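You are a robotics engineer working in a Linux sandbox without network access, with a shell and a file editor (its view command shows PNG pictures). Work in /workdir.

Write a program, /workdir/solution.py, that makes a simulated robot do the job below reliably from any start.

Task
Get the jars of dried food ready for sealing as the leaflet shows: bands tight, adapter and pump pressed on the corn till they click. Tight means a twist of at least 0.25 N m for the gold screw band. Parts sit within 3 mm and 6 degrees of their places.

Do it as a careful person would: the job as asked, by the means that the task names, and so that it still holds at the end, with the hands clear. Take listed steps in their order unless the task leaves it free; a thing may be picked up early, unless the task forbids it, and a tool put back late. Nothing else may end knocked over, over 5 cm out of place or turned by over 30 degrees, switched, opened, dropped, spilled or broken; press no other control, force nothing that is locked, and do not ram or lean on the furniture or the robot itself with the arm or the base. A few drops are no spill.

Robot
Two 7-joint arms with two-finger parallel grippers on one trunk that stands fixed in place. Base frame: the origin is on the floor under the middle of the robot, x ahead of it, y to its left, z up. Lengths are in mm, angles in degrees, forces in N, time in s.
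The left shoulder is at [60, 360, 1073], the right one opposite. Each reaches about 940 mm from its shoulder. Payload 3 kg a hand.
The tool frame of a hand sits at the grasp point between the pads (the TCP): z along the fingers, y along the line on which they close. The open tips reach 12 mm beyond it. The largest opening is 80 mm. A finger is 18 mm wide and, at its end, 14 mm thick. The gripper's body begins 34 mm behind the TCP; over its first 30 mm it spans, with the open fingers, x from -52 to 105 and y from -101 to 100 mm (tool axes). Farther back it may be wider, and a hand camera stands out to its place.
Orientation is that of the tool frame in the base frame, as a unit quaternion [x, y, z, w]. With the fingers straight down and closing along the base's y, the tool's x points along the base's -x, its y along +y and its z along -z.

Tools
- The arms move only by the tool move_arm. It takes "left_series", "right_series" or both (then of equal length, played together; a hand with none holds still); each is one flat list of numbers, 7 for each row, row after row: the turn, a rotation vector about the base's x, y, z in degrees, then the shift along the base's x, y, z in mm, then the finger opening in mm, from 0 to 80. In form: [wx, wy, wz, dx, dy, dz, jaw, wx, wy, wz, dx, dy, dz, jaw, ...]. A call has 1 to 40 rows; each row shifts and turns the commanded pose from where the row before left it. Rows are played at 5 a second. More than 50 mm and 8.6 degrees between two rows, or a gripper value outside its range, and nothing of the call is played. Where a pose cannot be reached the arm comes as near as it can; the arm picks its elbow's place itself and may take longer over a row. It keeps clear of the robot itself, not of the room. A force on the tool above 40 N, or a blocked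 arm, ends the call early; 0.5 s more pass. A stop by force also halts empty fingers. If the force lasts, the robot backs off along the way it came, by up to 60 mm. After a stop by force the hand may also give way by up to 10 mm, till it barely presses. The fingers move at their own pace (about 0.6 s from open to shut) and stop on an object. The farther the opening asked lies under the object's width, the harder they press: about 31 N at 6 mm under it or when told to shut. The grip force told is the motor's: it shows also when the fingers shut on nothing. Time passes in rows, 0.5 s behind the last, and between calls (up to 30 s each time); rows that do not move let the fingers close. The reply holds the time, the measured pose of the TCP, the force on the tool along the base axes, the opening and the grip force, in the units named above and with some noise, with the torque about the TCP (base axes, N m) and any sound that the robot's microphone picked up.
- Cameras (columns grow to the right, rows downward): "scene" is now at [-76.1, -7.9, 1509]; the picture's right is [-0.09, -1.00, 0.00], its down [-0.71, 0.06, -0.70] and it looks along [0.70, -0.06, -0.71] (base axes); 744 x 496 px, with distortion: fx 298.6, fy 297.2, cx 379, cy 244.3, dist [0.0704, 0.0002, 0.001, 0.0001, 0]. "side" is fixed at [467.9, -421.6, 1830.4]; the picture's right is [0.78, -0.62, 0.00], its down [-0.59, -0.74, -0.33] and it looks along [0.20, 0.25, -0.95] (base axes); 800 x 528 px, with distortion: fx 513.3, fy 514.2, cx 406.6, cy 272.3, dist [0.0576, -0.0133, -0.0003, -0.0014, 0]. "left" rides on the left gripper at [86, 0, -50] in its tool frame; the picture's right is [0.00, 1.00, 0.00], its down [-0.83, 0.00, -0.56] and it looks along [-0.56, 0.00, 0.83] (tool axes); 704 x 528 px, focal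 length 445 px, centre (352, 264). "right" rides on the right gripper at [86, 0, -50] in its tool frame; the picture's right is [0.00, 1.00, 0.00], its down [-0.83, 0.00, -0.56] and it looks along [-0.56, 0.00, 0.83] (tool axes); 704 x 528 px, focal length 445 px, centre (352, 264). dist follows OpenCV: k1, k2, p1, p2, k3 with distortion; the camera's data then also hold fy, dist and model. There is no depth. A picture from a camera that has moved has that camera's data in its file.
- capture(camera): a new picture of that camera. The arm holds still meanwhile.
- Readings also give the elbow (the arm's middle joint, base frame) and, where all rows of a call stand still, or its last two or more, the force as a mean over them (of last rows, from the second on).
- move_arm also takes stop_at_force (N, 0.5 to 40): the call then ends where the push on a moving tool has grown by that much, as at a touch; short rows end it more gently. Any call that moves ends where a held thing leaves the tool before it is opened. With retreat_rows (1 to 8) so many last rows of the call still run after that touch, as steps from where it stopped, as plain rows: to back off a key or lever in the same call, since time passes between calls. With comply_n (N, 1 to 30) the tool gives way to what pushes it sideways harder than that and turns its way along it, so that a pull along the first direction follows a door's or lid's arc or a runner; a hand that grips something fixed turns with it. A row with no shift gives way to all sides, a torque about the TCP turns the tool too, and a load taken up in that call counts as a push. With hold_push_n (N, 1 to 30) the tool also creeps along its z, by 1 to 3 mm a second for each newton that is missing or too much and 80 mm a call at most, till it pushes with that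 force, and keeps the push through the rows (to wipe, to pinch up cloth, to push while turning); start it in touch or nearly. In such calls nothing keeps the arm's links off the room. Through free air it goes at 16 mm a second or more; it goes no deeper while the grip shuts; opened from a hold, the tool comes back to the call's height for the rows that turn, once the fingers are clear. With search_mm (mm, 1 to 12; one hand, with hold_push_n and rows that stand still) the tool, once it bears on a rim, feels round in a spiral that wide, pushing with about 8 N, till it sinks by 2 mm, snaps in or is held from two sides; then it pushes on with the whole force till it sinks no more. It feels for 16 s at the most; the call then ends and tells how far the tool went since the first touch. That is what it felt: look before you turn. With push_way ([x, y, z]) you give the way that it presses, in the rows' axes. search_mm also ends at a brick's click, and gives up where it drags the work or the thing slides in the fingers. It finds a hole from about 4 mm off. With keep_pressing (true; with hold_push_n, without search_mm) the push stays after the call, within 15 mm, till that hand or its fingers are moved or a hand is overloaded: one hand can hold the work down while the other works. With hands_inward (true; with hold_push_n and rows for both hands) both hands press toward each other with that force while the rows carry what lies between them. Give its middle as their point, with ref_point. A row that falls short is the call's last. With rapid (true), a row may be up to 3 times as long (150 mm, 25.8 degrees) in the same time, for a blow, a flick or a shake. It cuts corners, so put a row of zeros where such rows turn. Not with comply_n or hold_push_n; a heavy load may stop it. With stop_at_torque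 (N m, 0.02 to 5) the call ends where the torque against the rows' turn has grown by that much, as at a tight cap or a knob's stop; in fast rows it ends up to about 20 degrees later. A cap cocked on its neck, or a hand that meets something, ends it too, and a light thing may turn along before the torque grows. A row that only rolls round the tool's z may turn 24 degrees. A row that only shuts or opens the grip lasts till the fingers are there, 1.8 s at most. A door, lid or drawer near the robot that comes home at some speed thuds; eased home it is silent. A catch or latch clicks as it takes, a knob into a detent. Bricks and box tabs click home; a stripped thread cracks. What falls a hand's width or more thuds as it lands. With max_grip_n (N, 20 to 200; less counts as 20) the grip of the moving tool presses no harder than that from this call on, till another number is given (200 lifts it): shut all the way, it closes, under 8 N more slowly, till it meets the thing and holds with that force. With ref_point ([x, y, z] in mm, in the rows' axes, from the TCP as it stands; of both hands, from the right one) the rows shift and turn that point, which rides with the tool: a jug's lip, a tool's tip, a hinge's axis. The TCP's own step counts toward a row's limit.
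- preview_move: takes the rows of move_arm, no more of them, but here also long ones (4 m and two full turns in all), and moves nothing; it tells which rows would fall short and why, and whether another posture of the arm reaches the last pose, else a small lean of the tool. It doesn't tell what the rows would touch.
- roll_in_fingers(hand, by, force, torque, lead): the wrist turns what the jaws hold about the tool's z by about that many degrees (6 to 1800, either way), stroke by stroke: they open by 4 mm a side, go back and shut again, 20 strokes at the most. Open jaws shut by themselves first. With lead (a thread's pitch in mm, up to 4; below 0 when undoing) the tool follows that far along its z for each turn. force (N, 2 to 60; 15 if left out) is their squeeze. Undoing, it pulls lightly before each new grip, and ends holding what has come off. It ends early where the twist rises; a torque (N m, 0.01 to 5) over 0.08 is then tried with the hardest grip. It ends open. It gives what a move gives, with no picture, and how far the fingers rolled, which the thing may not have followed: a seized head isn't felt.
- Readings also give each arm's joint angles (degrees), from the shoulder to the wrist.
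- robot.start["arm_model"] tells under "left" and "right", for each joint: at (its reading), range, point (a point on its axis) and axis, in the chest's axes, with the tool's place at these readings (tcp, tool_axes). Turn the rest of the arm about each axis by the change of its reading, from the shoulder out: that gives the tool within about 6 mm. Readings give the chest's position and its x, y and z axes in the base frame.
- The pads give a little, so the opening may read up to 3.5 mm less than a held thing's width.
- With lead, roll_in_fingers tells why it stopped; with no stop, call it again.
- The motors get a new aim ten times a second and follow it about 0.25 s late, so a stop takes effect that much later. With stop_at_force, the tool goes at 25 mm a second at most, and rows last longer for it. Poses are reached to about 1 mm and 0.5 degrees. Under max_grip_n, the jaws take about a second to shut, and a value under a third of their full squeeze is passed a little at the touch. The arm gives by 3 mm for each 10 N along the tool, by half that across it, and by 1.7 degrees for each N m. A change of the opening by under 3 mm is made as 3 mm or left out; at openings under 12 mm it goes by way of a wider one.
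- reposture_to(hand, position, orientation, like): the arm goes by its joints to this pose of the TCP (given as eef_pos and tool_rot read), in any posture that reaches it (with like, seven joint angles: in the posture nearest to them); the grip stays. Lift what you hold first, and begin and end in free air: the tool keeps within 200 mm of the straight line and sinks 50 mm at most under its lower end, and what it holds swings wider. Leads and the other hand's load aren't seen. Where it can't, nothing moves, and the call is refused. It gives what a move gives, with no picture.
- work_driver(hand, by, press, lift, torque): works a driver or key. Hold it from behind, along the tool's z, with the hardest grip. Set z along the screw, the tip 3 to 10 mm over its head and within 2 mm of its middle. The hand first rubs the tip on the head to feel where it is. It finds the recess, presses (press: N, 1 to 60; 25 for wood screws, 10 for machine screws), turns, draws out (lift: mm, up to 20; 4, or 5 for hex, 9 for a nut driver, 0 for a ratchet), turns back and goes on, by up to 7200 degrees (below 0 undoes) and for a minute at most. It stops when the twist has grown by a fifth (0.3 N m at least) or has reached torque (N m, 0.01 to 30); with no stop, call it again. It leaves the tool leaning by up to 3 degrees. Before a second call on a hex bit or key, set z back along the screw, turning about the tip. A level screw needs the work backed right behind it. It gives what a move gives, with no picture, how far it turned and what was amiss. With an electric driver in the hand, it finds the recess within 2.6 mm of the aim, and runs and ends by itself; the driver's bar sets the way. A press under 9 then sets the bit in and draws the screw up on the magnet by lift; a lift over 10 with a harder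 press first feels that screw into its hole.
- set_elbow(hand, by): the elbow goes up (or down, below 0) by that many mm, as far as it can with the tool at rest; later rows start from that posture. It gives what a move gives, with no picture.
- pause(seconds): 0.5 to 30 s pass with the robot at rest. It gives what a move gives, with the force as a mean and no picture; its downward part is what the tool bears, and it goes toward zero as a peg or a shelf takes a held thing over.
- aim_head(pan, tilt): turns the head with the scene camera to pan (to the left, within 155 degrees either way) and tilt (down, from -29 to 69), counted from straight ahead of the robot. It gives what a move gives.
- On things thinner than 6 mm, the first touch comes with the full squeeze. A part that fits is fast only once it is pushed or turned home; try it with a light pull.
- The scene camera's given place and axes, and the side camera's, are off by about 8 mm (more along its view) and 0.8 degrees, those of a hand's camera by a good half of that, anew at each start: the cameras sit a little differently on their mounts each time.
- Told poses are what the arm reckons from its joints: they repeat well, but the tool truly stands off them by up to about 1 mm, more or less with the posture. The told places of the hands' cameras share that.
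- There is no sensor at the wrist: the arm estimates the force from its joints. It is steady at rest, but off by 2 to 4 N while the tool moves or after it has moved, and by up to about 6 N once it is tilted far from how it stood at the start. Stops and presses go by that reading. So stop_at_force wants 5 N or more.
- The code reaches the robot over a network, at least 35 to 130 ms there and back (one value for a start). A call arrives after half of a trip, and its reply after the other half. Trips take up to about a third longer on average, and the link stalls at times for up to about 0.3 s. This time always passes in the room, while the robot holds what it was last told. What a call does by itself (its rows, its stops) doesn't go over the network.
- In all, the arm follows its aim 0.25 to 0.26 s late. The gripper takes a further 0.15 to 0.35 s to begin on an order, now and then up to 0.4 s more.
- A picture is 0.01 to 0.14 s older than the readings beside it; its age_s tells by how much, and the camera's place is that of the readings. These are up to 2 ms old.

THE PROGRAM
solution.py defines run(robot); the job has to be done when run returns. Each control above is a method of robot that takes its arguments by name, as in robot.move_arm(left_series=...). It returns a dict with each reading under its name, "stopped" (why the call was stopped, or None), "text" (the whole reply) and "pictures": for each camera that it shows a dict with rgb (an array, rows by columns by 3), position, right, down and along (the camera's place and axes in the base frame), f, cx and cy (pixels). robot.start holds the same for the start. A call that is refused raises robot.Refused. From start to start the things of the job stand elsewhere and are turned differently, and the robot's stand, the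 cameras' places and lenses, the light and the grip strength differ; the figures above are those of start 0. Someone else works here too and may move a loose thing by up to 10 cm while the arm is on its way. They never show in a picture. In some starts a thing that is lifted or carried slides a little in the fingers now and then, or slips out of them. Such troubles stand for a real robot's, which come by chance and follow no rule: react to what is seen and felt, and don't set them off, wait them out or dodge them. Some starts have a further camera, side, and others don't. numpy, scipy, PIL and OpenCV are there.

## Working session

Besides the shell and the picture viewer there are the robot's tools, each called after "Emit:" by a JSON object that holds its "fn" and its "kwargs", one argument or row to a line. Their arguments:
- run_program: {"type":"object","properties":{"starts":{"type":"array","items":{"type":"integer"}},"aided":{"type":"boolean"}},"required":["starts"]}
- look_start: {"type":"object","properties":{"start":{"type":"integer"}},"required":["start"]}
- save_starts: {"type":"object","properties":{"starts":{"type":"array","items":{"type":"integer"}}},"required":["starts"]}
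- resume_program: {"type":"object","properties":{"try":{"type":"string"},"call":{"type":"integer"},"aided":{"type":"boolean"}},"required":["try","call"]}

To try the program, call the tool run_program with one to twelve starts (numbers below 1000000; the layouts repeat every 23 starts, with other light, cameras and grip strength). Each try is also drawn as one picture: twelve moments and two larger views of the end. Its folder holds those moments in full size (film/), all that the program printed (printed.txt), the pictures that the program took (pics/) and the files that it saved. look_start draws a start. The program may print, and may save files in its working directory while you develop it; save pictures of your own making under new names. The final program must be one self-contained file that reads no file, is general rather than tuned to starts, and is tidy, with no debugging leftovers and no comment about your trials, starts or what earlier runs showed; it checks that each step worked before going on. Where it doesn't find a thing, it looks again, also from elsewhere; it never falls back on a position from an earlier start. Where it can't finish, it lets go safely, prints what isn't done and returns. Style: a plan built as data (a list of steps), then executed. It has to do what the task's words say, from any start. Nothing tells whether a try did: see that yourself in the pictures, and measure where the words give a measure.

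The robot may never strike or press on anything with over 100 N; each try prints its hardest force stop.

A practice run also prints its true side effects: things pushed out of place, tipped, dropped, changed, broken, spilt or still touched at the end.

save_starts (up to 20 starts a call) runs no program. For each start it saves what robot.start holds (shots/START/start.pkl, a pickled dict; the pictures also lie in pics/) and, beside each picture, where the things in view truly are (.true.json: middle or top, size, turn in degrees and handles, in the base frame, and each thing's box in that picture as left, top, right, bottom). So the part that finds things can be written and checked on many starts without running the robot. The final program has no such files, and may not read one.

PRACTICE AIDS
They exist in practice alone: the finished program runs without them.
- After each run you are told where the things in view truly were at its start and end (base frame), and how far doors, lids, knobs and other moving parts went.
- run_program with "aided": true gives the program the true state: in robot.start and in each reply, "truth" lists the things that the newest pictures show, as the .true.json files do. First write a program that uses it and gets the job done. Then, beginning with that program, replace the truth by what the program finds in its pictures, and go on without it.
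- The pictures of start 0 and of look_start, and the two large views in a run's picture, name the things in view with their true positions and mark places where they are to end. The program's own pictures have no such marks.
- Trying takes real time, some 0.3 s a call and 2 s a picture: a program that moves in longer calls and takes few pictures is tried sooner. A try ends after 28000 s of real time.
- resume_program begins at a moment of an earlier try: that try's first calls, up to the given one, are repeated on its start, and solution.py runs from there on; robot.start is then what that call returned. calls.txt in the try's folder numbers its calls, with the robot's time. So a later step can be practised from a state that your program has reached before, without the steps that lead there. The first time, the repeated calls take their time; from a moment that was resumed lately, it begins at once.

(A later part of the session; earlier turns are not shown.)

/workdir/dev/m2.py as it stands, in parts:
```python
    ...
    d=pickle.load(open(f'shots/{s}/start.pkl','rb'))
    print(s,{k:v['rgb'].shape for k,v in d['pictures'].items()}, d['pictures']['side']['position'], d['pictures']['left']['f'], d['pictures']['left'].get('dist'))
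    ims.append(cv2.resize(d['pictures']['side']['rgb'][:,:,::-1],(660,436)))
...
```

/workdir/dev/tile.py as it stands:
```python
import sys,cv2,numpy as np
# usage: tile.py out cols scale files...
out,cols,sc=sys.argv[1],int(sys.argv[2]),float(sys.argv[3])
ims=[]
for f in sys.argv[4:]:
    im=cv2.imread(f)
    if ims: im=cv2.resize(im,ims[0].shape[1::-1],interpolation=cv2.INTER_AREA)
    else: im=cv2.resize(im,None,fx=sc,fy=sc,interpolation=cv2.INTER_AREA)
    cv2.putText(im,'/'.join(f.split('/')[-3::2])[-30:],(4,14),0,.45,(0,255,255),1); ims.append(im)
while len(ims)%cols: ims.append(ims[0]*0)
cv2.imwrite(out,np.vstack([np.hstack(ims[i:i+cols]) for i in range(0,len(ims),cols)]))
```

Emit:
{"fn": "run_program", "kwargs": {
  "starts": [0],
  "aided": true
}}

```text
start 0: the program ran to its end; ended at 112 s after 75 calls; force stops 0; side effects: none; picture: runs/004_start0/film.png
truly, at the start (base frame, mm): jar holder middle [724.0, -129.0, 758.0], turned -1.0 degrees; jar of dried corn middle [591.0, 85.0, 793.0], turned -90.0 degrees; oxygen absorber middle [580.0, 290.0, 752.0], turned -90.0 degrees; gold jar lid middle [591.0, -325.0, 758.0], turned -90.0 degrees; jar of dried peas middle [571.0, 185.0, 793.0], turned -165.0 degrees; oxygen absorber middle [668.0, 317.0, 752.0], turned -152.0 degrees; gold jar lid middle [591.0, -425.0, 758.0], turned -90.0 degrees; jar of dried carrots middle [695.0, 85.0, 793.0], turned -90.0 degrees; oxygen absorber middle [770.0, 214.0, 752.0], turned 8.0 degrees; gold jar lid middle [695.0, -325.0, 758.0], turned -90.0 degrees; jar of dried beets middle [695.0, 185.0, 793.0], turned -90.0 degrees; oxygen absorber middle [884.0, 197.0, 748.0], turned -153.0 degrees; gold jar lid middle [695.0, -425.0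, 758.0], turned -90.0 degrees; gold screw band middle [591.0, -525.0, 753.0], turned -90.0 degrees; gold screw band middle [695.0, -525.0, 753.0], turned -90.0 degrees; gold screw band middle [801.0, -437.0, 753.0], turned -80.0 degrees
truly, at the end (base frame, mm): jar holder middle [669.0, -136.0, 758.0], turned -8.0 degrees; jar of dried corn middle [591.0, 85.0, 793.0], turned -90.0 degrees; oxygen absorber middle [580.0, 290.0, 752.0], turned -90.0 degrees; gold jar lid middle [591.0, -325.0, 758.0], turned -90.0 degrees; jar of dried peas middle [571.0, 185.0, 793.0], turned -165.0 degrees; oxygen absorber middle [668.0, 317.0, 752.0], turned -152.0 degrees; gold jar lid middle [591.0, -425.0, 758.0], turned -90.0 degrees; jar of dried carrots middle [695.0, 85.0, 793.0], turned -90.0 degrees; oxygen absorber middle [770.0, 214.0, 752.0], turned 8.0 degrees; gold jar lid middle [695.0, -325.0, 758.0], turned -90.0 degrees; jar of dried beets middle [695.0, 185.0, 793.0], turned -90.0 degrees; oxygen absorber middle [884.0, 197.0, 748.0], turned -153.0 degrees; gold jar lid middle [695.0, -425.0, 758.0], turned -90.0 degrees; gold screw band middle [591.0, -525.0, 753.0], turned -90.0 degrees; gold screw band middle [695.0, -525.0, 753.0], turned -90.0 degrees; gold screw band middle [801.0, -437.0, 753.0], turned -80.0 degrees
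', 'oxygen absorber', 'gold jar lid', 'jar of dried carrots', 'oxygen absorber', 'gold jar lid', 'jar of dried beets', 'oxygen absorber', 'gold jar lid', 'gold screw band', 'gold screw band', 'gold screw band']
left go [ 450  350 1050] err [ 0.   0.7 -0.2] [ 0.1 -0.1  0.1] F [-2.1 -0.6  1.7] T [ 0.05 -0.15  0.3 ] w 80.1 None 86.1 None
right go [ 672 -182  850] err [-0.1  0.6 -0.6] [ 0.1  0.  -0.1] F [-0.1 -0.8  0. ] T [ 0.03 -0.07 -0.12] w 0.0 None 93.9 None
right go [ 672 -182  785] err [ 0.4 -0.3 -0.5] [ 0.1  0.  -0.1] F [ 1.   0.8 -0.3] T [-0.14  0.06 -0.07] w 0.0 None 95.3 None
right go [ 672 -182  755] err [ 0.8 -0.4 16.2] [ 0.1  0.  -0.1] F [0.9 0.1 0.1] T [0.06 0.09 0.02] w 0.0 stopped in row 10 (right hand): the force on the tool changed by as much as was asked; the commanded pose now lies on the row's line, as far along as the tool got 98.0 None
clock: 98.0
left_eef_pos: [450.3, 350.4, 1050.0]
left_tool_rot: [-0.001, 1.0, 0.001, 0.0]
left_contact_force: [-1.0, 0.6, 1.0]
left_wrist_torque: [-0.37, 0.07, 0.16]
left_gripper_width: 40.0
left_grip
right go [ 672.8 -182.4  776.2] err [ 0.1  0.1 -0.2] [0.1 0.  0.5] F [ 0.7  0.6 -1.3] T [-0.05  0.04 -0.07] w 0.0 None 99.2 None
right go [ 660.9 -182.3  776. ] err [-0.2  0.1  0.3] [-0.3  0.  -0.1] F [ 1.2 -0.4 -0.1] T [0.02 0.07 0.03] w 0.0 None 100.5 None
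right go [ 648.7 -182.2  776.3] err [ 0.5 -0.1 -0.1] [ 0.1  0.  -0.1] F [ 2.   0.4 -0.9] T [-0.04  0.06 -0.16] w 0.0 None 101.8 None
right go [ 637.2 -182.3  776.2] err [ 0.5  0.  -0.1] [ 0.1 -0.1 -0.2] F [ 4.8  0.6 -0.6] T [-0.03 -0.02 -0.1 ] w 0.0 None 103.0 None
right go [ 625.7 -182.3  776.1] err [0.5 0.2 1.3] [-0.3  0.2  0.2] F [6.1 0.1 0.2] T [0.08 0.08 0.01] w 0.0 None 104.2 None
right go [ 614.2 -182.1  777.4] err [ 0.5 -0.1  0. ] [ 0.3 -0.3  0. ] F [6.5 1.  1.9] T [-0.18 -0.02  0.09] w 0.0 None 105.5 None
right go [ 602.7 -182.2  777.4] err [ 0.3 -0.1  0. ] [-0.1 -0.2 -0.1] F [7.  0.2 0.8] T [ 0.06  0.01 -0.05] w 0.0 None 106.8 None
right go [ 591.  -182.3  777.4] err [-0.6  0.  -0.2] [0.1 0.5 0.3] F [6.3 0.  1.4] T [ 0.04  0.08 -0.08] w 0.0 None 108.0 None
right go [ 578.4 -182.3  777.2] err [ 0.5  0.2 -0.1] [-0.2 -0.2  0. ] F [7.5 0.4 1.2] T [-0.12  0.14  0.04] w 0.0 None 109.2 None
right go [ 583.9 -182.1  777.1] err [-3.  -0.3 -0.9] [-0.1  0.3  0. ] F [ 1.   0.2 -0.9] T [-0.04  0.08 -0.01] w 0.0 None 110.1 None
right go [ 580.9 -182.4  926.2] err [ 0.3 -0.3 -0.4] [-0.1  0.1 -0.1] F [ 0.2  0.8 -0.9] T [-0.04 -0.1   0.05] w 0.0 None 111.7 None
```

```bash
cd /workdir; P=runs/004_start0/pics; F=($(ls $P/*.png | grep -v /000)); echo ${#F[@]}; python3 dev/tile.py dev/a.png 4 0.68 ${F[1]} ${F[3]} ${F[9]} ${F[10]} ${F[13]} ${F[15]} ${F[17]} ${F[18]} ${F[24]} ${F[25]} ${F[27]} ${F[28]}; grep err runs/004_start0/printed.txt | cut -c1-90 | head -32
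```

```text
29
left go [ 450  350 1050] err [-0.5 -0.1  0.5] [-0.2  0.   0. ] F [-1.4 -0.3  0.2] T [ 0.04
right go [ 624.4 -129.   992.8] err [-0.7 -0.7 -0.4] [0.  0.1 0. ] F [ 0.5 -0.1 -1.2] T [ 
right go [ 723.8 -129.   945.6] err [ 0.1  0.1 -0.2] [0.2 0.1 0.1] F [-1.  -0.2 -0.6] T [-
right go [ 708.7 -155.6  942.9] err [-0.2  0.4  0.6] [ 0.1 -0.5  0.2] F [ 0.5  0.8 -0.6] T
right go [ 739.3 -155.6  942.9] err [ 0.5  0.6 -0.3] [-0.2  0.2 -0.2] F [ 0.3 -1.3  0.2] T
right go [ 694.1 -123.7  943. ] err [ 0.1 -0.3 -0.1] [0.1 0.2 0. ] F [ 1.6 -0.4  0.5] T [ 
right go [ 724.  -158.7 1061.9] err [-0.3  0.6 -0. ] [-0.4  0.1 -0.3] F [ 0.6  0.5 -0.5] T
right go [ 704.3 -105.5  942.9] err [ 0.5 -0.9 -0.9] [-0.4 -0.1  0.3] F [ 0.5  0.3 -0.5] T
right go [ 633.  -162.1  892.7] err [-0.1 -0.7  1.1] [ 0.1  0.  -0.2] F [ 0.8  0.8 -0.1] T
right go [ 773.5 -335.   885.4] err [-0.4 -0.4  0.3] [0.1 0.1 0.3] F [-0.1 -0.2 -0.5] T [-
right go [ 735.8 -335.   858.2] err [ 0.4  0.9 -0.2] [ 0.  -0.1 -0.2] F [2.1 0.1 0.9] T [ 
right go [ 780.4 -368.9  871.8] err [-0.1 -0.2 -0.3] [ 0.   0.1 -0.1] F [0.3 0.4 0. ] T [-
right go [ 774.8 -305.   871.8] err [-0.1  0.6  0.1] [-0.3  0.3  0.1] F [ 0.9 -0.9 -0.5] T
right go [ 596.1 -470.4  878.2] err [-0.   0.1 -0. ] [ 0.2 -0.1  0.1] F [ 0.4  1.  -0.7] T
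right go [ 612.6 -467.7  877.5] err [ 0.3 -0.3 -0.4] [-0.2  0.2 -0.2] F [-0.4 -0.2 -0.3] T
right go [ 603.  -480.2  878.2] err [ 0.5  0.6 -0.5] [-0.   0.1  0.3] F [ 1.5  0.4 -0.6] T
right go [ 546.4 -475.   833.6] err [-1.3  0.  -0.6] [ 0.1 -0.1 -0.1] F [ 0.8 -0.4  1.5] T
right go [ 450 -350 1050] err [-0.5 -0.5  0.5] [-0.2 -0.1 -0.1] F [1.3 0.3 0. ] T [-0.09 -
left go [560.4 240.  992.8] err [ 1.  -0.4 -0.5] [0. 0. 0.] F [-1.  2.  0.] T [-0.38  0.04
left go [654.9 240.  965. ] err [ 0.5 -0.4 -0.3] [ 0.1  0.  -0.2] F [-0.7  0.9  0.1] T [-0
left go [640.6 273.7 961.2] err [-1.2  0.6  1.7] [-0.  -0.2  0. ] F [-0.5 -1.4  1. ] T [-0
left go [679.4 273.7 961.2] err [ 0.5  0.2 -0.8] [ 0.2  0.2 -0. ] F [-1.2 -0.9  0.9] T [ 0
left go [631.6 235.  962.9] err [-0.3 -1.1  0.4] [-0.3 -0.2  0.1] F [-0.4 -1.2  2.1] T [0.
left go [ 660.   269.7 1061.9] err [-0.3  1.1  1.1] [-0.1  0.  -0.2] F [-2.3 -0.9  1.4] T 
left go [635.  210.2 961.2] err [-0.2 -0.3 -1.6] [-0.3  0.3  0.1] F [-0.7 -0.2  0.9] T [ 0
left go [538.6 284.2 916.1] err [ 0.  -1.   1.1] [-0.4 -0.4 -0.1] F [-0.5 -0.2  1.5] T [-0
left go [804.5 267.9 896.9] err [-0.7  1.  -0.2] [ 0.1  0.1 -0. ] F [-0.2  0.2  1.3] T [-0
left go [826.6 291.8 866.8] err [ 0.5  0.1 -0.6] [0.3 0.  0. ] F [-0.4  0.6 -0.7] T [-0.21
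left go [804.5 242.1 896.9] err [-0.2 -1.4  0.7] [-0.1 -0.2  0.1] F [-0.4  0.3  0.3] T [-0
left go [ 450  350 1050] err [ 0.   0.7 -0.2] [ 0.1 -0.1  0.1] F [-2.1 -0.6  1.7] T [ 0.05
right go [ 672 -182  850] err [-0.1  0.6 -0.6] [ 0.1  0.  -0.1] F [-0.1 -0.8  0. ] T [ 0.0
right go [ 672 -182  785] err [ 0.4 -0.3 -0.5] [ 0.1  0.  -0.1] F [ 1.   0.8 -0.3] T [-0.1
```

View /workdir/dev/a.png

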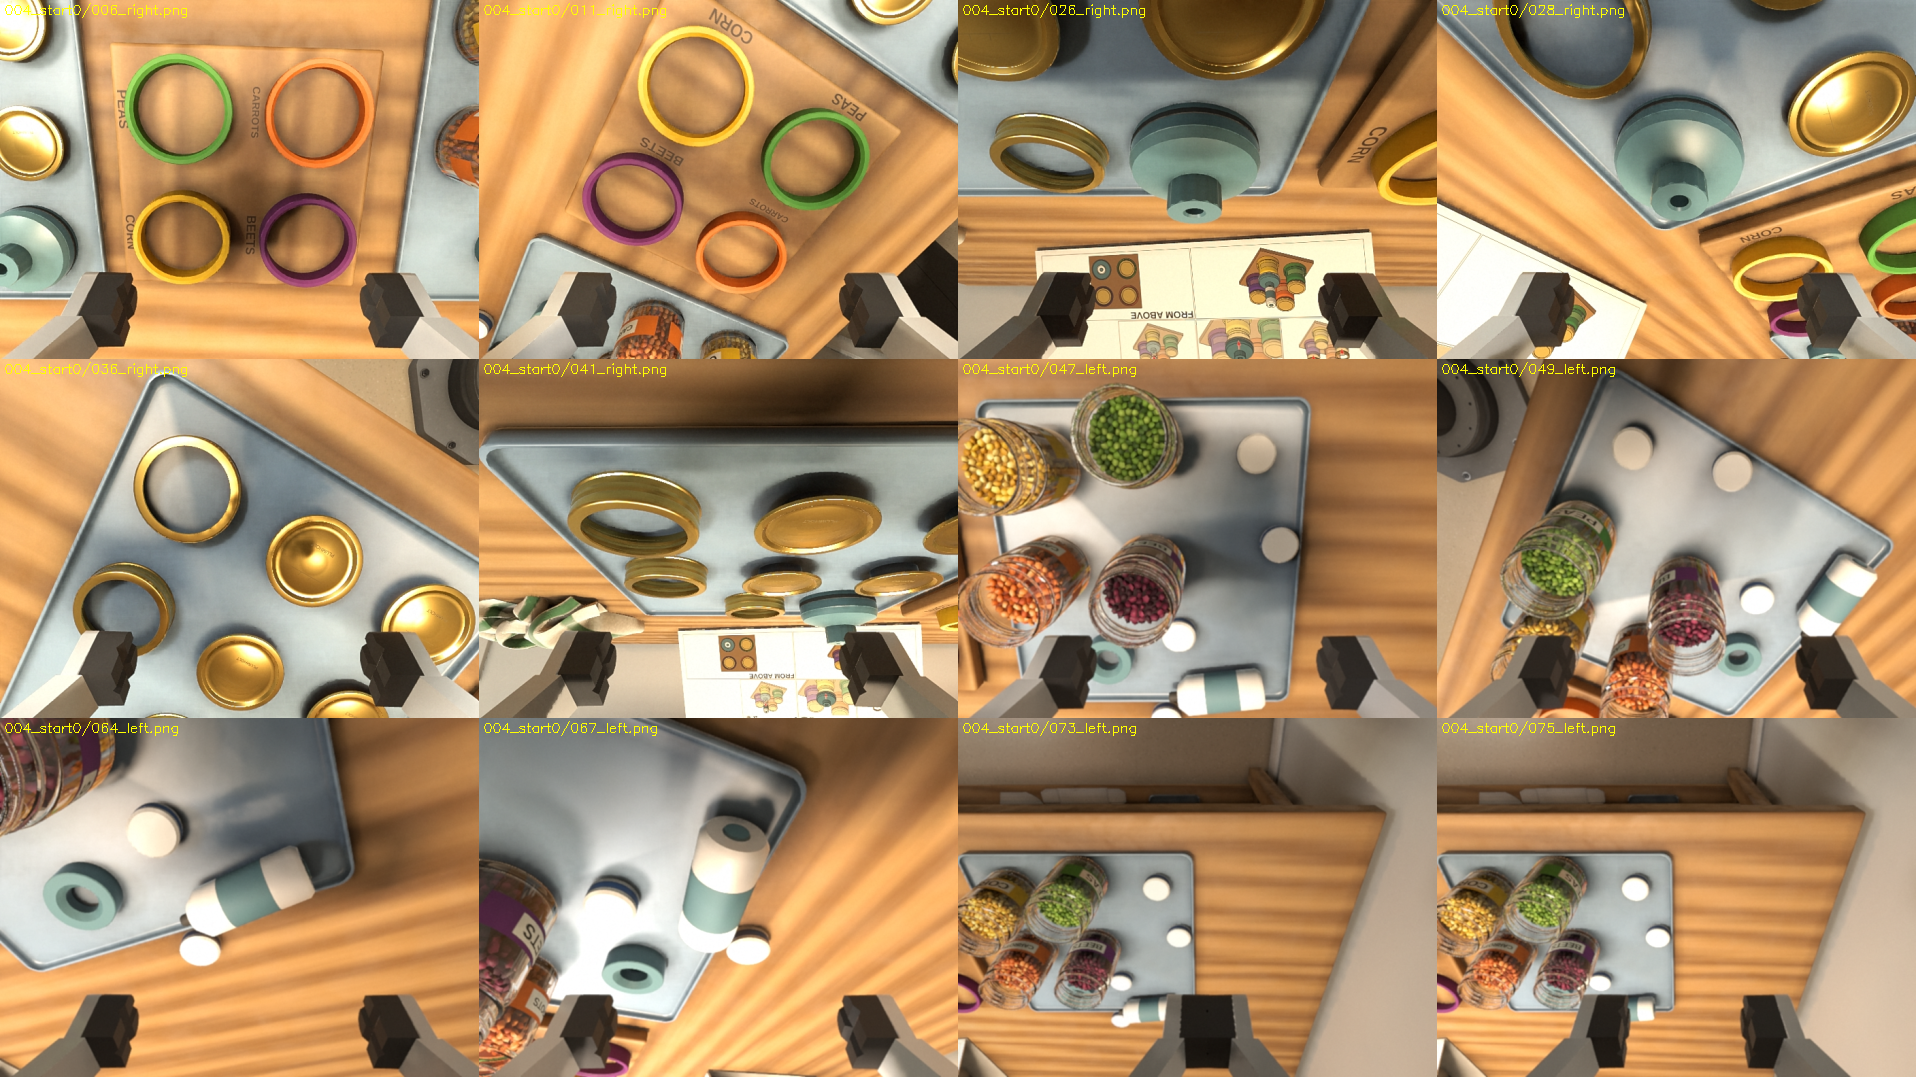

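```bash
cd /workdir; cat > dev/v0.py <<'E'
import numpy as np,cv2,json,glob
from scipy.spatial.transform import Rotation as Rot
from scipy.optimize import least_squares
from scipy.ndimage import map_coordinates
class V:
    def __init__(s,f,c=np.zeros(6)):
        s.fn=f; s.bgr=cv2.imread(f); d=json.load(open(f[:-4]+'.json')); s.p0=np.array(d['position']); s.R0=np.array([d['right'],d['down'],d['along']]); s.f=d['f']; s.c=np.array([d['cx'],d['cy']]); s.set(c)
        s.lab=cv2.GaussianBlur(cv2.cvtColor(s.bgr.astype(np.float32)/255,cv2.COLOR_BGR2Lab),(0,0),.7)
    def set(s,c):
        s.p=s.p0+s.R0.T@c[:3]; s.R=Rot.from_rotvec(c[3:6],degrees=True).as_matrix()@s.R0; s.k=c[6:] if len(c)>6 else [0,0]
    def proj(s,P):
        q=(np.asarray(P,float)-s.p)@s.R.T; x=q[...,:2]/q[...,2:]; return x*(1+s.k[1]*(x**2).sum(-1,keepdims=True))*(s.f+s.k[0])+s.c
    def plane(s,uv,z):
        uv=np.asarray(uv,float); d=np.concatenate([(uv-s.c)/s.f,np.ones(uv.shape[:-1]+(1,))],-1)@s.R; return s.p+d*((z-s.p[2])/d[...,2:])
    def warp(s,P):
        uv=s.proj(P).astype(np.float32); return cv2.remap(s.bgr,uv[...,0],uv[...,1],cv2.INTER_CUBIC)
    def ortho(s,c,half,sc):
        g=np.arange(-half,half,1/sc); X,Y=np.meshgrid(c[0]+g,c[1]-g); return s.warp(np.stack([X,Y,0*X+c[2]],-1))
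    def edges(s,P,P2,w):
        a=s.proj(P); t=s.proj(P2)-a; n=np.stack([t[:,1],-t[:,0]],1); n/=np.linalg.norm(n,axis=1,keepdims=True)
        o=np.arange(-w-1,w+1.01,.25); uv=(a[:,None]+n[:,None]*o[:,None])
        pr=np.stack([map_coordinates(s.lab[...,k],[uv[...,1],uv[...,0]],order=1) for k in range(3)],-1)
        g=np.linalg.norm(pr[:,8:]-pr[:,:-8],axis=2); i=g.argmax(1); e=a+n*o[4:-4][i,None]
        ok=(g.max(1)>5)&(i>0)&(i<g.shape[1]-1)&(e[:,0]>5)&(e[:,0]<698)&(e[:,1]>5)&(e[:,1]<395)
        return e,n,ok
def circ(c,r,da=0,n=72):
    a=np.arange(n)*2*np.pi/n+da; return np.array(c)+r*np.stack([np.cos(a),np.sin(a),0*a],1)
E
cat > dev/t1.py <<'E'
from v0 import *
fs=sorted(glob.glob('../runs/004_start0/pics/*_right.png'))[1:]
vs=[V(f) for f in fs]
cv2.imwrite('a.png',np.hstack([vs[1].ortho([724,-129,777],120,3.5),vs[3].ortho([724,-129,777],120,3.5)]))
E
cd dev; python3 t1.py
```

```text
(no output)
```

View /workdir/dev/a.png

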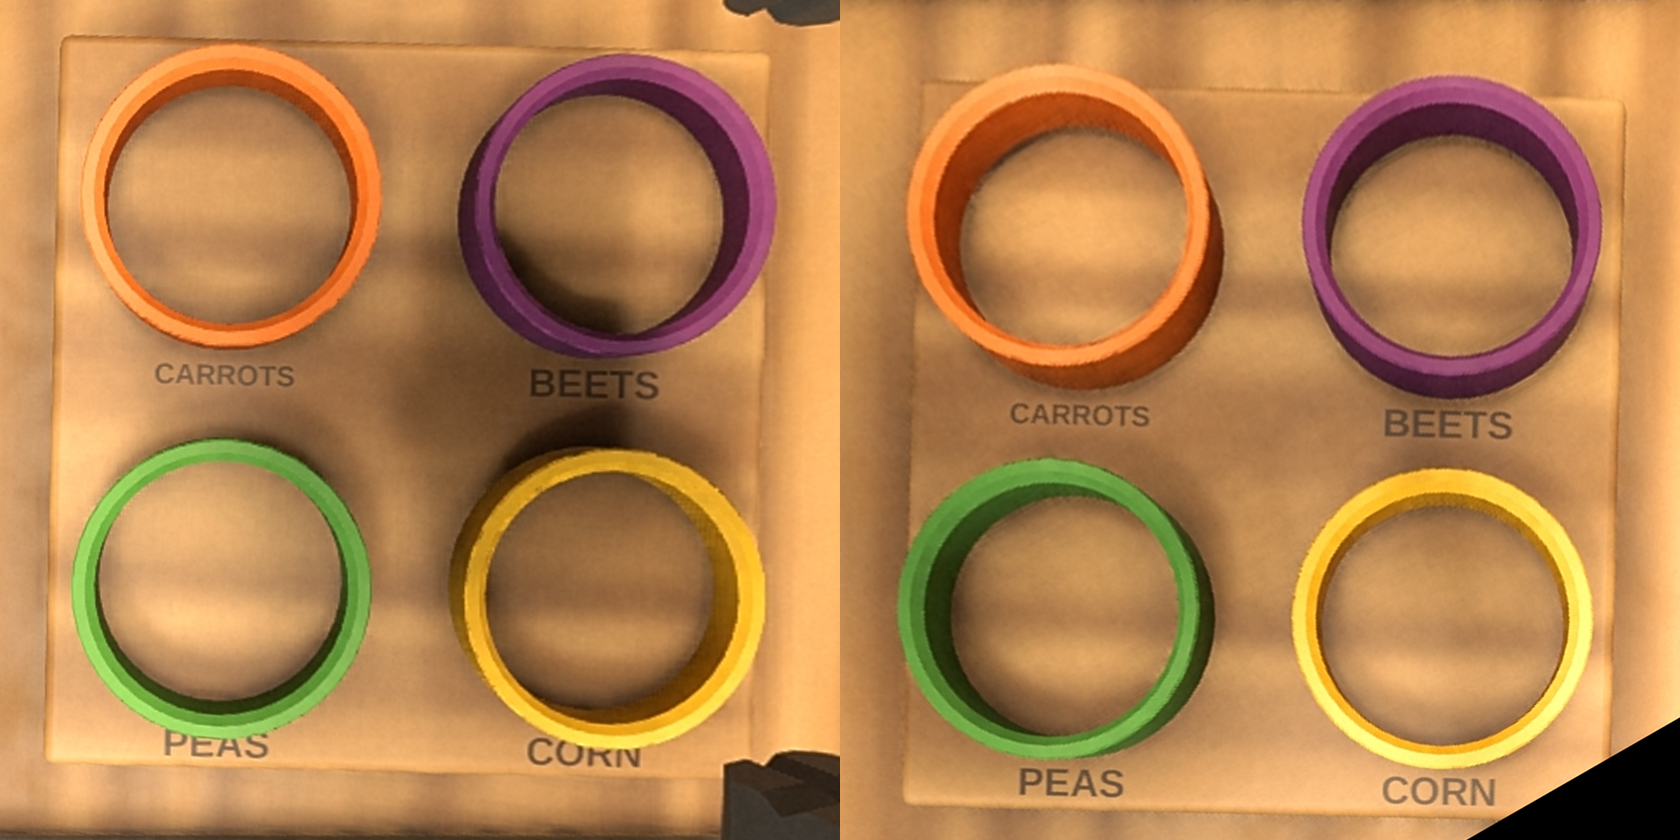

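```bash
cd /workdir/dev; cat > t2.py <<'E'
from v0 import *
np.set_printoptions(precision=2,suppress=True,linewidth=150)
fs=sorted(glob.glob('../runs/004_start0/pics/*_right.png'))[1:9]
vs=[V(f) for f in fs]
C0=np.array([[670,-70],[781,-73],[667,-182],[778,-185.]])
def score(v,c,r):
    P=circ(c,r); a=v.proj(circ(c,r-.6)); b=v.proj(circ(c,r+.6))
    f=lambda uv:np.stack([map_coordinates(v.lab[...,k],[uv[:,1],uv[:,0]],order=1) for k in range(3)],-1)
    return np.minimum(np.linalg.norm(f(a)-f(b),axis=1),20).mean()
obs=[]
for vi,v in enumerate(vs):
    for k in range(4):
        best=max(((score(v,[*(C0[k]+[dx,dy]),777],42.8),dx,dy) for dx in range(-9,10) for dy in range(-9,10)))
        c=np.array([*(C0[k]+best[1:]),777]); r=42.8
        for it in range(3):
            e,n,ok=v.edges(circ(c,r),circ(c,r,.01),2.); Q=v.plane(e[ok],777)
            s=least_squares(lambda x:np.hypot(*(Q[:,:2]-x[:2]).T)-x[2],[*c[:2],r],loss='cauchy',f_scale=.2); c[:2]=s.x[:2]; r=s.x[2]
        good=abs(s.fun)<.5; obs.append((vi,k,e[ok][good]))
        if k==0: print(vi,k,s.x,good.sum())
def res(x,fz):
    o=[]
    for v in vs: v.set(x[:6]); v.f=445.4+(x[16] if fz>1 else 0)
    for vi,k,e in obs:
        Q=vs[vi].plane(e,777+(x[15] if fz else 0)); o.append(np.hypot(*(Q[:,:2]-x[6+2*k:8+2*k]).T)-x[14])
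    return np.concatenate(o)
for fz in (0,1,2):
    s=least_squares(res,np.r_[np.zeros(6),C0.ravel(),43,0,0],args=(fz,),loss='soft_l1',f_scale=.5); print(s.x,s.fun.std())
    C=s.x[6:14].reshape(4,2); print([np.linalg.norm(C[a]-C[b]) for a,b in [(0,1),(2,3),(0,2),(1,3)]],C.mean(0))
    if fz==1:
      res(s.x,fz)
      for vi in range(8):
        f=lambda d:np.concatenate([np.hypot(*(vs[vi].plane(e,777+s.x[15]+d[2])[:,:2]-C[k]-d[:2]).T)-s.x[14] for a,k,e in obs if a==vi])
        t=least_squares(f,[0,0,0]); print(vi,t.x,t.fun.std())
E
python3 t2.py
```

```text
0 0 [669.51 -63.93  43.11] 61
1 0 [669.69 -64.68  43.17] 59
2 0 [666.22 -66.35  43.21] 66
3 0 [666.07 -70.13  43.21] 43
4 0 [668.75 -72.25  43.  ] 40
5 0 [664.74 -67.87  43.36] 71
6 0 [672.53 -66.27  43.11] 66
7 0 [669.22 -64.51  43.4 ] 65
[  -2.61   -0.21   -4.56   -0.02    0.28    0.1   668.57  -67.52  783.1   -70.28  665.81 -182.17  780.35 -184.91   43.73    0.      0.  ] 0.26158579809839966
[np.float64(114.55898611989153), np.float64(114.57521798701083), np.float64(114.67942272621193), np.float64(114.6597713445828)] [ 724.46 -126.22]
[  -2.64    0.25   -5.53   -0.05    0.27    0.08  668.47  -67.41  783.09  -70.22  665.65 -182.2   780.31 -184.98   43.78    0.65    0.  ] 0.23694631172542654
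[np.float64(114.66436209018956), np.float64(114.69659052210254), np.float64(114.83340630494199), np.float64(114.79199370121914)] [ 724.38 -126.2 ]
0 [-0.1   0.1   0.22] 0.24330132755995693
1 [ 0.18 -0.05  0.05] 0.19725338209592772
2 [-0.12 -0.05 -0.15] 0.17263681211776327
3 [ 0.11  0.02 -0.15] 0.178666628031146
4 [-0.13  0.04  0.01] 0.1791619126670698
5 [ 0.01 -0.08 -0.01] 0.21187332110094365
6 [-0.11  0.    0.01] 0.21800636493338263
7 [-0.07  0.05  0.09] 0.25494645708135694
[  -2.62    0.18   -5.37   -0.04    0.27    0.07  668.68  -67.61  782.89  -70.45  665.85 -182.01  780.11 -184.78   43.63    0.56    1.54] 0.23588879605557625
[np.float64(114.24749298890114), np.float64(114.2926290883381), np.float64(114.43130133493514), np.float64(114.35704368585489)] [ 724.38 -126.21]
```

```bash
cd /workdir/dev; cat > t3.py <<'E'
from v0 import *
import pickle
np.set_printoptions(precision=2,suppress=True,linewidth=170)
def score(v,c,r):
    a=v.proj(circ(c,r-.6)); b=v.proj(circ(c,r+.6))
    f=lambda uv:cv2.remap(v.lab,uv[None,:,0].astype('f4'),uv[None,:,1].astype('f4'),1)[0]
    return np.minimum(np.linalg.norm(f(a)-f(b),axis=1),20).mean()
def ba(side,items,c0,rng):
    fs=sorted(glob.glob(f'../runs/004_start0/pics/*_{side}.png'))[1:]+sorted(glob.glob(f'../runs/003_start0/pics/*_{side}.png'))[1:]
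    vs=[V(f,np.array(c0,float)) for f in fs]; obs=[]
    for vi,v in enumerate(vs):
        for k,(x,y,z,r0) in enumerate(items):
            uv=v.proj(circ([x,y,z],r0)); d=np.array([x,y,z])-v.p
            if uv.min()<8 or uv[:,0].max()>696 or uv[:,1].max()>410 or d@v.R[2]<0 or -d[2]<.7*np.linalg.norm(d): continue
            best=max(((score(v,[x+dx,y+dy,z],r0),dx,dy) for dx in range(-rng,rng+1) for dy in range(-rng,rng+1)))
            c=np.array([x+best[1],y+best[2],z],float); r=r0
            if best[0]<8: continue
            for it in range(3):
                e,n,ok=v.edges(circ(c,r),circ(c,r,.01),2.5); Q=v.plane(e[ok],z)
                s=least_squares(lambda x:np.hypot(*(Q[:,:2]-x[:2]).T)-x[2],[*c[:2],r],loss='cauchy',f_scale=.2); c[:2]=s.x[:2]; r=s.x[2]
            good=abs(s.fun)<.4
            if good.sum()>40: obs.append((vi,k,e[ok][good]))
    I=np.array(items,float)
    def res(x,ff):
        o=[]
        for v in vs: v.set(x[:6]); v.f=445.4+x[6]*ff; v.c=np.array([352,264])+x[7:9]*ff
        J=x[9:].reshape(-1,4)
        for vi,k,e in obs:
            Q=vs[vi].plane(e,J[k,2]); o.append(np.hypot(*(Q[:,:2]-J[k,:2]).T)-J[k,3])
        return np.concatenate(o+[(J-I).ravel()*.01,x[6:9]*.001])
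    print(side,len(obs))
    for ff in (1,0):
        s=least_squares(res,np.r_[c0,0,0,0,I.ravel()],args=(ff,),loss='soft_l1',f_scale=.3); print(s.x[:9],s.fun.std()); print(s.x[9:].reshape(-1,4).T)
    return s.x
ba('right',[(668.5,-67.5,777.5,43.7),(783,-70.3,777.5,43.7),(665.8,-182.2,777.5,43.7),(780.3,-184.9,777.5,43.7),(591,-325,758,34),(591,-425,758,34),(695,-325,758,34),(695,-425,758,34)],[-2.64,.25,-5.53,-.05,.27,.08],2)
ba('left',[(668.5,-67.5,777.5,43.7),(783,-70.3,777.5,43.7),(580,290,760,17.5),(668,317,760,17.5),(770,214,760,17.5),(884,197,756,17.5)],[0]*6,7)
E
python3 t3.py
```

```text
right 33
[-2.53  0.3  -5.56 -0.02  0.28 -0.04  1.68 -0.02  0.25] 0.2046865678158485
[[ 668.73  783.04  665.72  779.92  591.    591.42  695.1   694.46]
 [ -67.47  -70.54 -181.9  -184.9  -325.   -425.65 -323.71 -425.67]
 [ 777.48  777.58  777.73  777.69  758.    760.73  759.79  760.36]
 [  43.73   43.64   43.53   43.62   34.     33.23   33.54   33.34]]
[-2.56  0.35 -5.75 -0.06  0.28 -0.02  0.   -0.    0.  ] 0.2053767086471396
[[ 668.49  783.26  665.5   780.16  591.    591.37  695.04  694.86]
 [ -67.24  -70.27 -182.13 -185.11 -325.   -425.44 -324.57 -425.43]
 [ 777.59  777.66  777.83  777.8   758.    760.82  759.78  760.44]
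 [  43.9    43.82   43.69   43.79   34.     33.37   33.68   33.49]]
left 27
[-2.33 -1.47 -7.21 -0.94  0.44  0.01 -1.55 -0.82 -6.09] 0.28427299872126066
[[668.5  783.   579.51 667.52 769.52 883.19]
 [-67.5  -70.3  290.53 317.83 214.83 197.47]
 [777.5  777.5  756.98 757.   757.07 753.82]
 [ 43.7   43.7   18.26  18.32  18.21  18.26]]
[-2.03 -1.58 -8.26 -0.16  0.39  0.02 -0.    0.    0.  ] 0.3120470221707806
[[668.5  783.   579.52 667.45 769.45 883.28]
 [-67.5  -70.3  290.5  317.76 214.92 197.44]
 [777.5  777.5  756.98 757.09 757.32 753.74]
 [ 43.7   43.7   18.23  18.29  18.19  18.31]]
```

```bash
cd /workdir/dev; cat > t4.py <<'E'
from v0 import *
def g(f):
    im=cv2.imread(f)[380:528]; im=(255*(im/255.)**.6).astype('u1'); return cv2.resize(np.hstack([im[:,60:230],im[:,500:670]]),None,fx=2.8,fy=2.8,interpolation=cv2.INTER_CUBIC)
cv2.imwrite('a.png',np.vstack([np.hstack([g('../runs/004_start0/pics/026_right.png'),g('../runs/004_start0/pics/064_left.png')]),np.hstack([g('../shots/3/pics/000_left.png'),g('../shots/7/pics/000_right.png')])]))
E
python3 t4.py
```

```text
(no output)
```

View /workdir/dev/a.png

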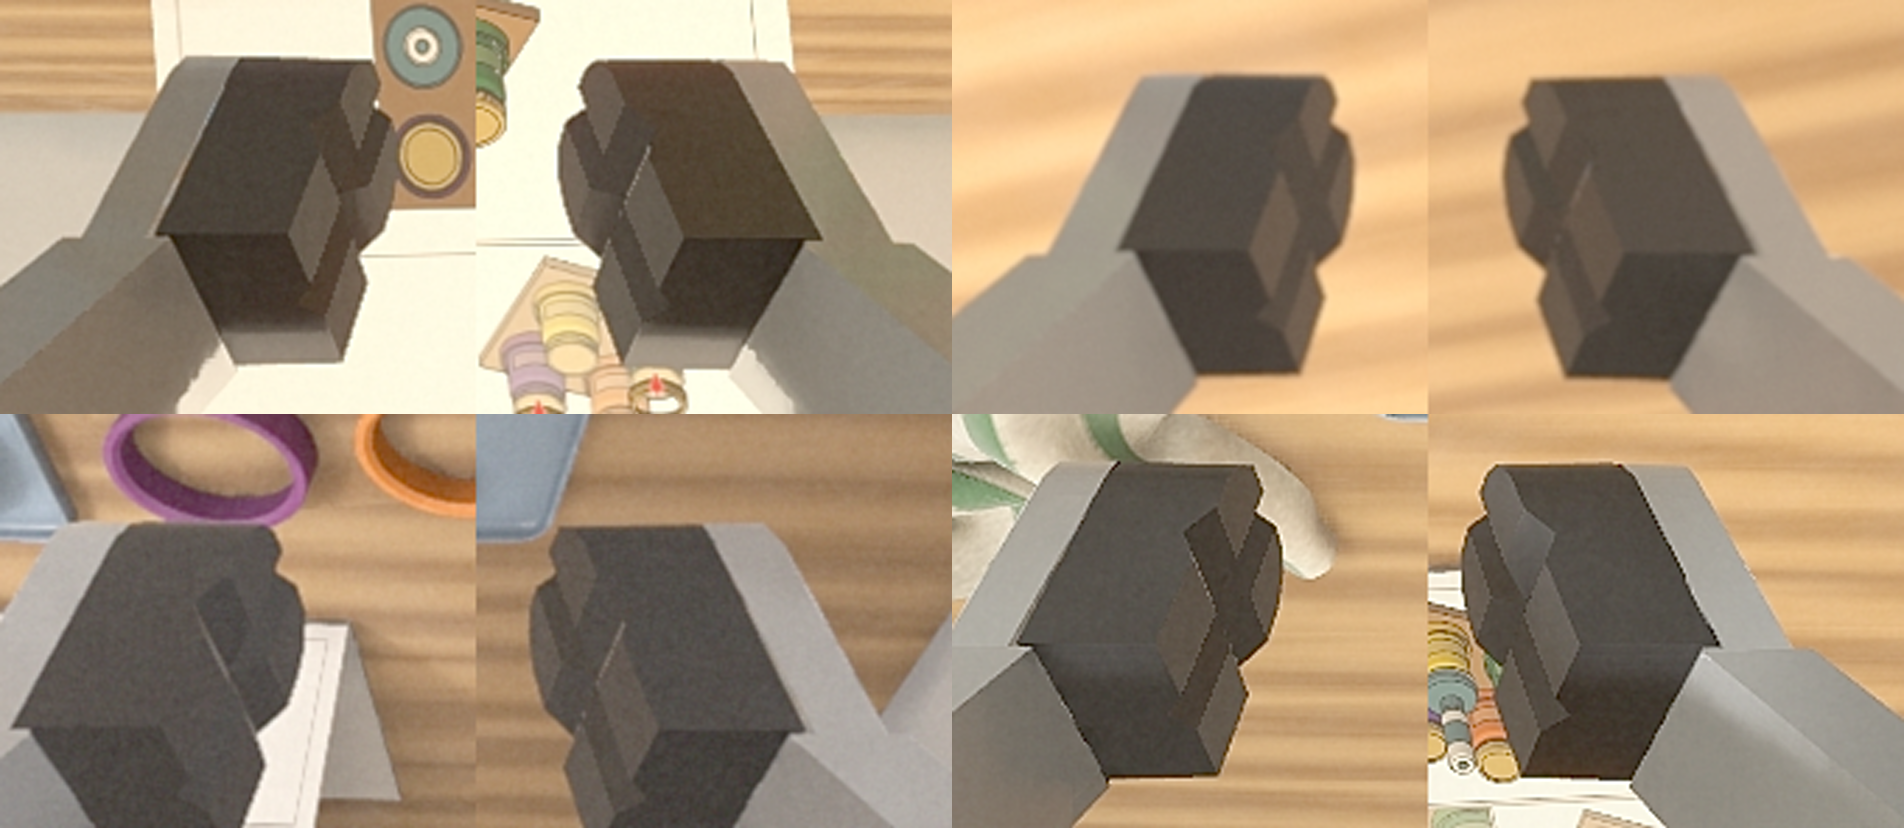

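```bash
cd /workdir/dev; cat > t5.py <<'E'
from v0 import *
CR=np.array([-2.56,.35,-5.75,-.06,.28,0]); CL=np.array([-2.03,-1.0,-7.3,-.16,.39,.02])
def views(side,c): return [V(f,c) for f in sorted(glob.glob(f'../runs/004_start0/pics/*_{side}.png'))[1:]+sorted(glob.glob(f'../runs/003_start0/pics/*_{side}.png'))[1:]]
VR=views('right',CR); VL=views('left',CL)
for v in VR+VL:
    v.gx=cv2.Sobel(v.lab,-1,1,0)/8; v.gy=cv2.Sobel(v.lab,-1,0,1)/8
def sup(v,x,y,rs,zs,n=48):
    a=np.arange(n)*2*np.pi/n; r,z=np.meshgrid(rs,zs); r=r.ravel()[:,None]; z=z.ravel()[:,None]
    f=lambda a:v.proj(np.stack([x+r*np.cos(a),y+r*np.sin(a),z+0*a],-1))
    uv=f(a); t=f(a+.01)-uv; t/=np.linalg.norm(t,axis=-1,keepdims=True); uv=uv.astype('f4')
    g=cv2.remap(v.gx,uv[...,0],uv[...,1],1)*t[...,1:]-cv2.remap(v.gy,uv[...,0],uv[...,1],1)*t[...,:1]
    g=np.linalg.norm(g,axis=-1); return (g/(g+4)).mean(1).reshape(len(zs),len(rs))
def sees(vs,c,md=330):
    o=[]
    for v in vs:
        uv=v.proj(c); d=np.array(c)-v.p
        if 60<uv[0]<640 and 50<uv[1]<400 and d@v.R[2]>0 and np.linalg.norm(d)<md: o.append(v)
    return o
def tri(obs):
    A=np.zeros((3,3));b=np.zeros(3)
    for v,uv in obs:
        d=v.plane(uv,0)-v.p; d/=np.linalg.norm(d); M=np.eye(3)-np.outer(d,d); A+=M; b+=M@v.p
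    return np.linalg.solve(A,b)
by=lambda vs,n:[v for v in vs if n in v.fn][0]
if __name__=='__main__':
  ad=tri([(by(VR,'004_start0/pics/026'),np.array([1194-958,211])/.68),(by(VR,'004_start0/pics/028'),np.array([1679-1437,201])/.68)]); print(ad)
  st=tri([(by(VL,'004_start0/pics/064'),np.array([82,900-718])/.68),(by(VL,'004_start0/pics/067'),np.array([633-479,975-718])/.68)]); print(st)
  out=[]
  for name,vs,c,zr in [('adapter',VR,ad,(740,850)),('band',VR,[591,-525,753],(740,850)),('jar',VL,[591,85,800],(740,850)),('jar',VL,[695,185,800],(740,850)),('stand',VL,st,(740,850))]:
    vs=sees(vs,c); rs=np.arange(1,50,.25); zs=np.arange(zr[1],zr[0],-.25)
    best=max((sum(sup(v,c[0]+dx,c[1]+dy,rs[::3],zs[::3],24) for v in vs).std(),dx,dy) for dx in (-.6,0,.6) for dy in (-.6,0,.6)); print(name,len(vs),best)
    T=sum(sup(v,c[0]+best[1],c[1]+best[2],rs,zs[i:i+110]) for v in vs for i in [0])
    T=np.vstack([sum(sup(v,c[0]+best[1],c[1]+best[2],rs,zs[i:i+110]) for v in vs) for i in range(0,440,110)])
    im=cv2.applyColorMap(cv2.resize((255*(T/T.max())**1.5).astype('u1'),None,fx=2,fy=2),cv2.COLORMAP_INFERNO)
    for z in range(740,850,10): cv2.line(im,(0,(850-z)*8),(12,(850-z)*8),(255,255,255)); cv2.putText(im,str(z),(14,(850-z)*8+4),0,.4,(255,255,255))
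    for r in range(10,50,10): cv2.line(im,((r-1)*8,0),((r-1)*8,12),(255,255,255))
    from scipy.ndimage import maximum_filter
    pk=np.argwhere((T==maximum_filter(T,9))); pk=sorted(pk,key=lambda p:-T[tuple(p)])[:12]; print([(float(rs[j]),float(zs[i]),round(float(T[i,j]/len(vs)),2)) for i,j in pk])
    out.append(im)
  cv2.imwrite('a.png',np.hstack(out))
E
time python3 t5.py
```

```text
[ 799.23247182 -339.94370812  793.93547869]
[798.8393439  136.99954663 759.2433525 ]
adapter 6 (np.float64(0.2917222680050091), 0, 0)
[(5.5, 794.0, 0.72), (7.0, 795.5, 0.52), (16.25, 795.25, 0.52), (39.75, 769.5, 0.5), (1.0, 813.25, 0.38), (2.5, 812.75, 0.38), (42.5, 762.5, 0.36), (1.25, 816.5, 0.35), (42.75, 750.25, 0.34), (42.5, 746.5, 0.34), (1.75, 802.0, 0.33), (1.0, 798.25, 0.32)]
band 6 (np.float64(0.4280233763566818), 0.6, 0)
[(28.5, 762.0, 0.73), (34.75, 761.5, 0.7), (36.25, 747.0, 0.53), (35.75, 744.75, 0.52), (33.75, 743.0, 0.46), (31.5, 753.0, 0.45), (36.0, 754.25, 0.44), (31.25, 743.5, 0.43), (36.25, 752.0, 0.43), (2.5, 819.25, 0.41), (31.75, 769.25, 0.41), (32.0, 749.0, 0.4)]
jar 5 (np.float64(0.3242276117296319), 0.6, 0.6)
[(2.0, 812.5, 0.57), (5.0, 810.0, 0.54), (29.75, 810.0, 0.53), (2.5, 805.75, 0.53), (1.75, 839.75, 0.53), (1.0, 803.5, 0.53), (5.0, 796.5, 0.53), (5.25, 794.0, 0.53), (31.25, 806.5, 0.52), (3.5, 819.0, 0.52), (37.0, 794.0, 0.52), (4.25, 817.5, 0.52)]
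jar 8 (np.float64(0.5736762870510136), -0.6, 0.6)
[(30.75, 806.25, 0.58), (29.75, 842.5, 0.56), (31.5, 803.25, 0.55), (29.5, 819.75, 0.53), (33.0, 832.75, 0.52), (35.5, 817.25, 0.52), (35.75, 815.75, 0.52), (34.5, 822.5, 0.52), (31.75, 835.0, 0.51), (34.5, 826.75, 0.51), (34.75, 824.25, 0.51), (34.0, 820.5, 0.5)]
stand 5 (np.float64(0.3200087563892529), 0, 0)
[(12.0, 759.0, 0.61), (26.75, 763.0, 0.58), (17.25, 763.75, 0.53), (9.5, 750.5, 0.45), (26.25, 744.75, 0.43), (1.0, 771.5, 0.37), (5.25, 775.0, 0.35), (1.0, 829.0, 0.35), (1.25, 765.0, 0.34), (29.75, 756.5, 0.33), (1.0, 776.75, 0.32), (8.25, 768.25, 0.31)]
real	0m31.476s
user	0m31.349s
sys	0m1.789s
```

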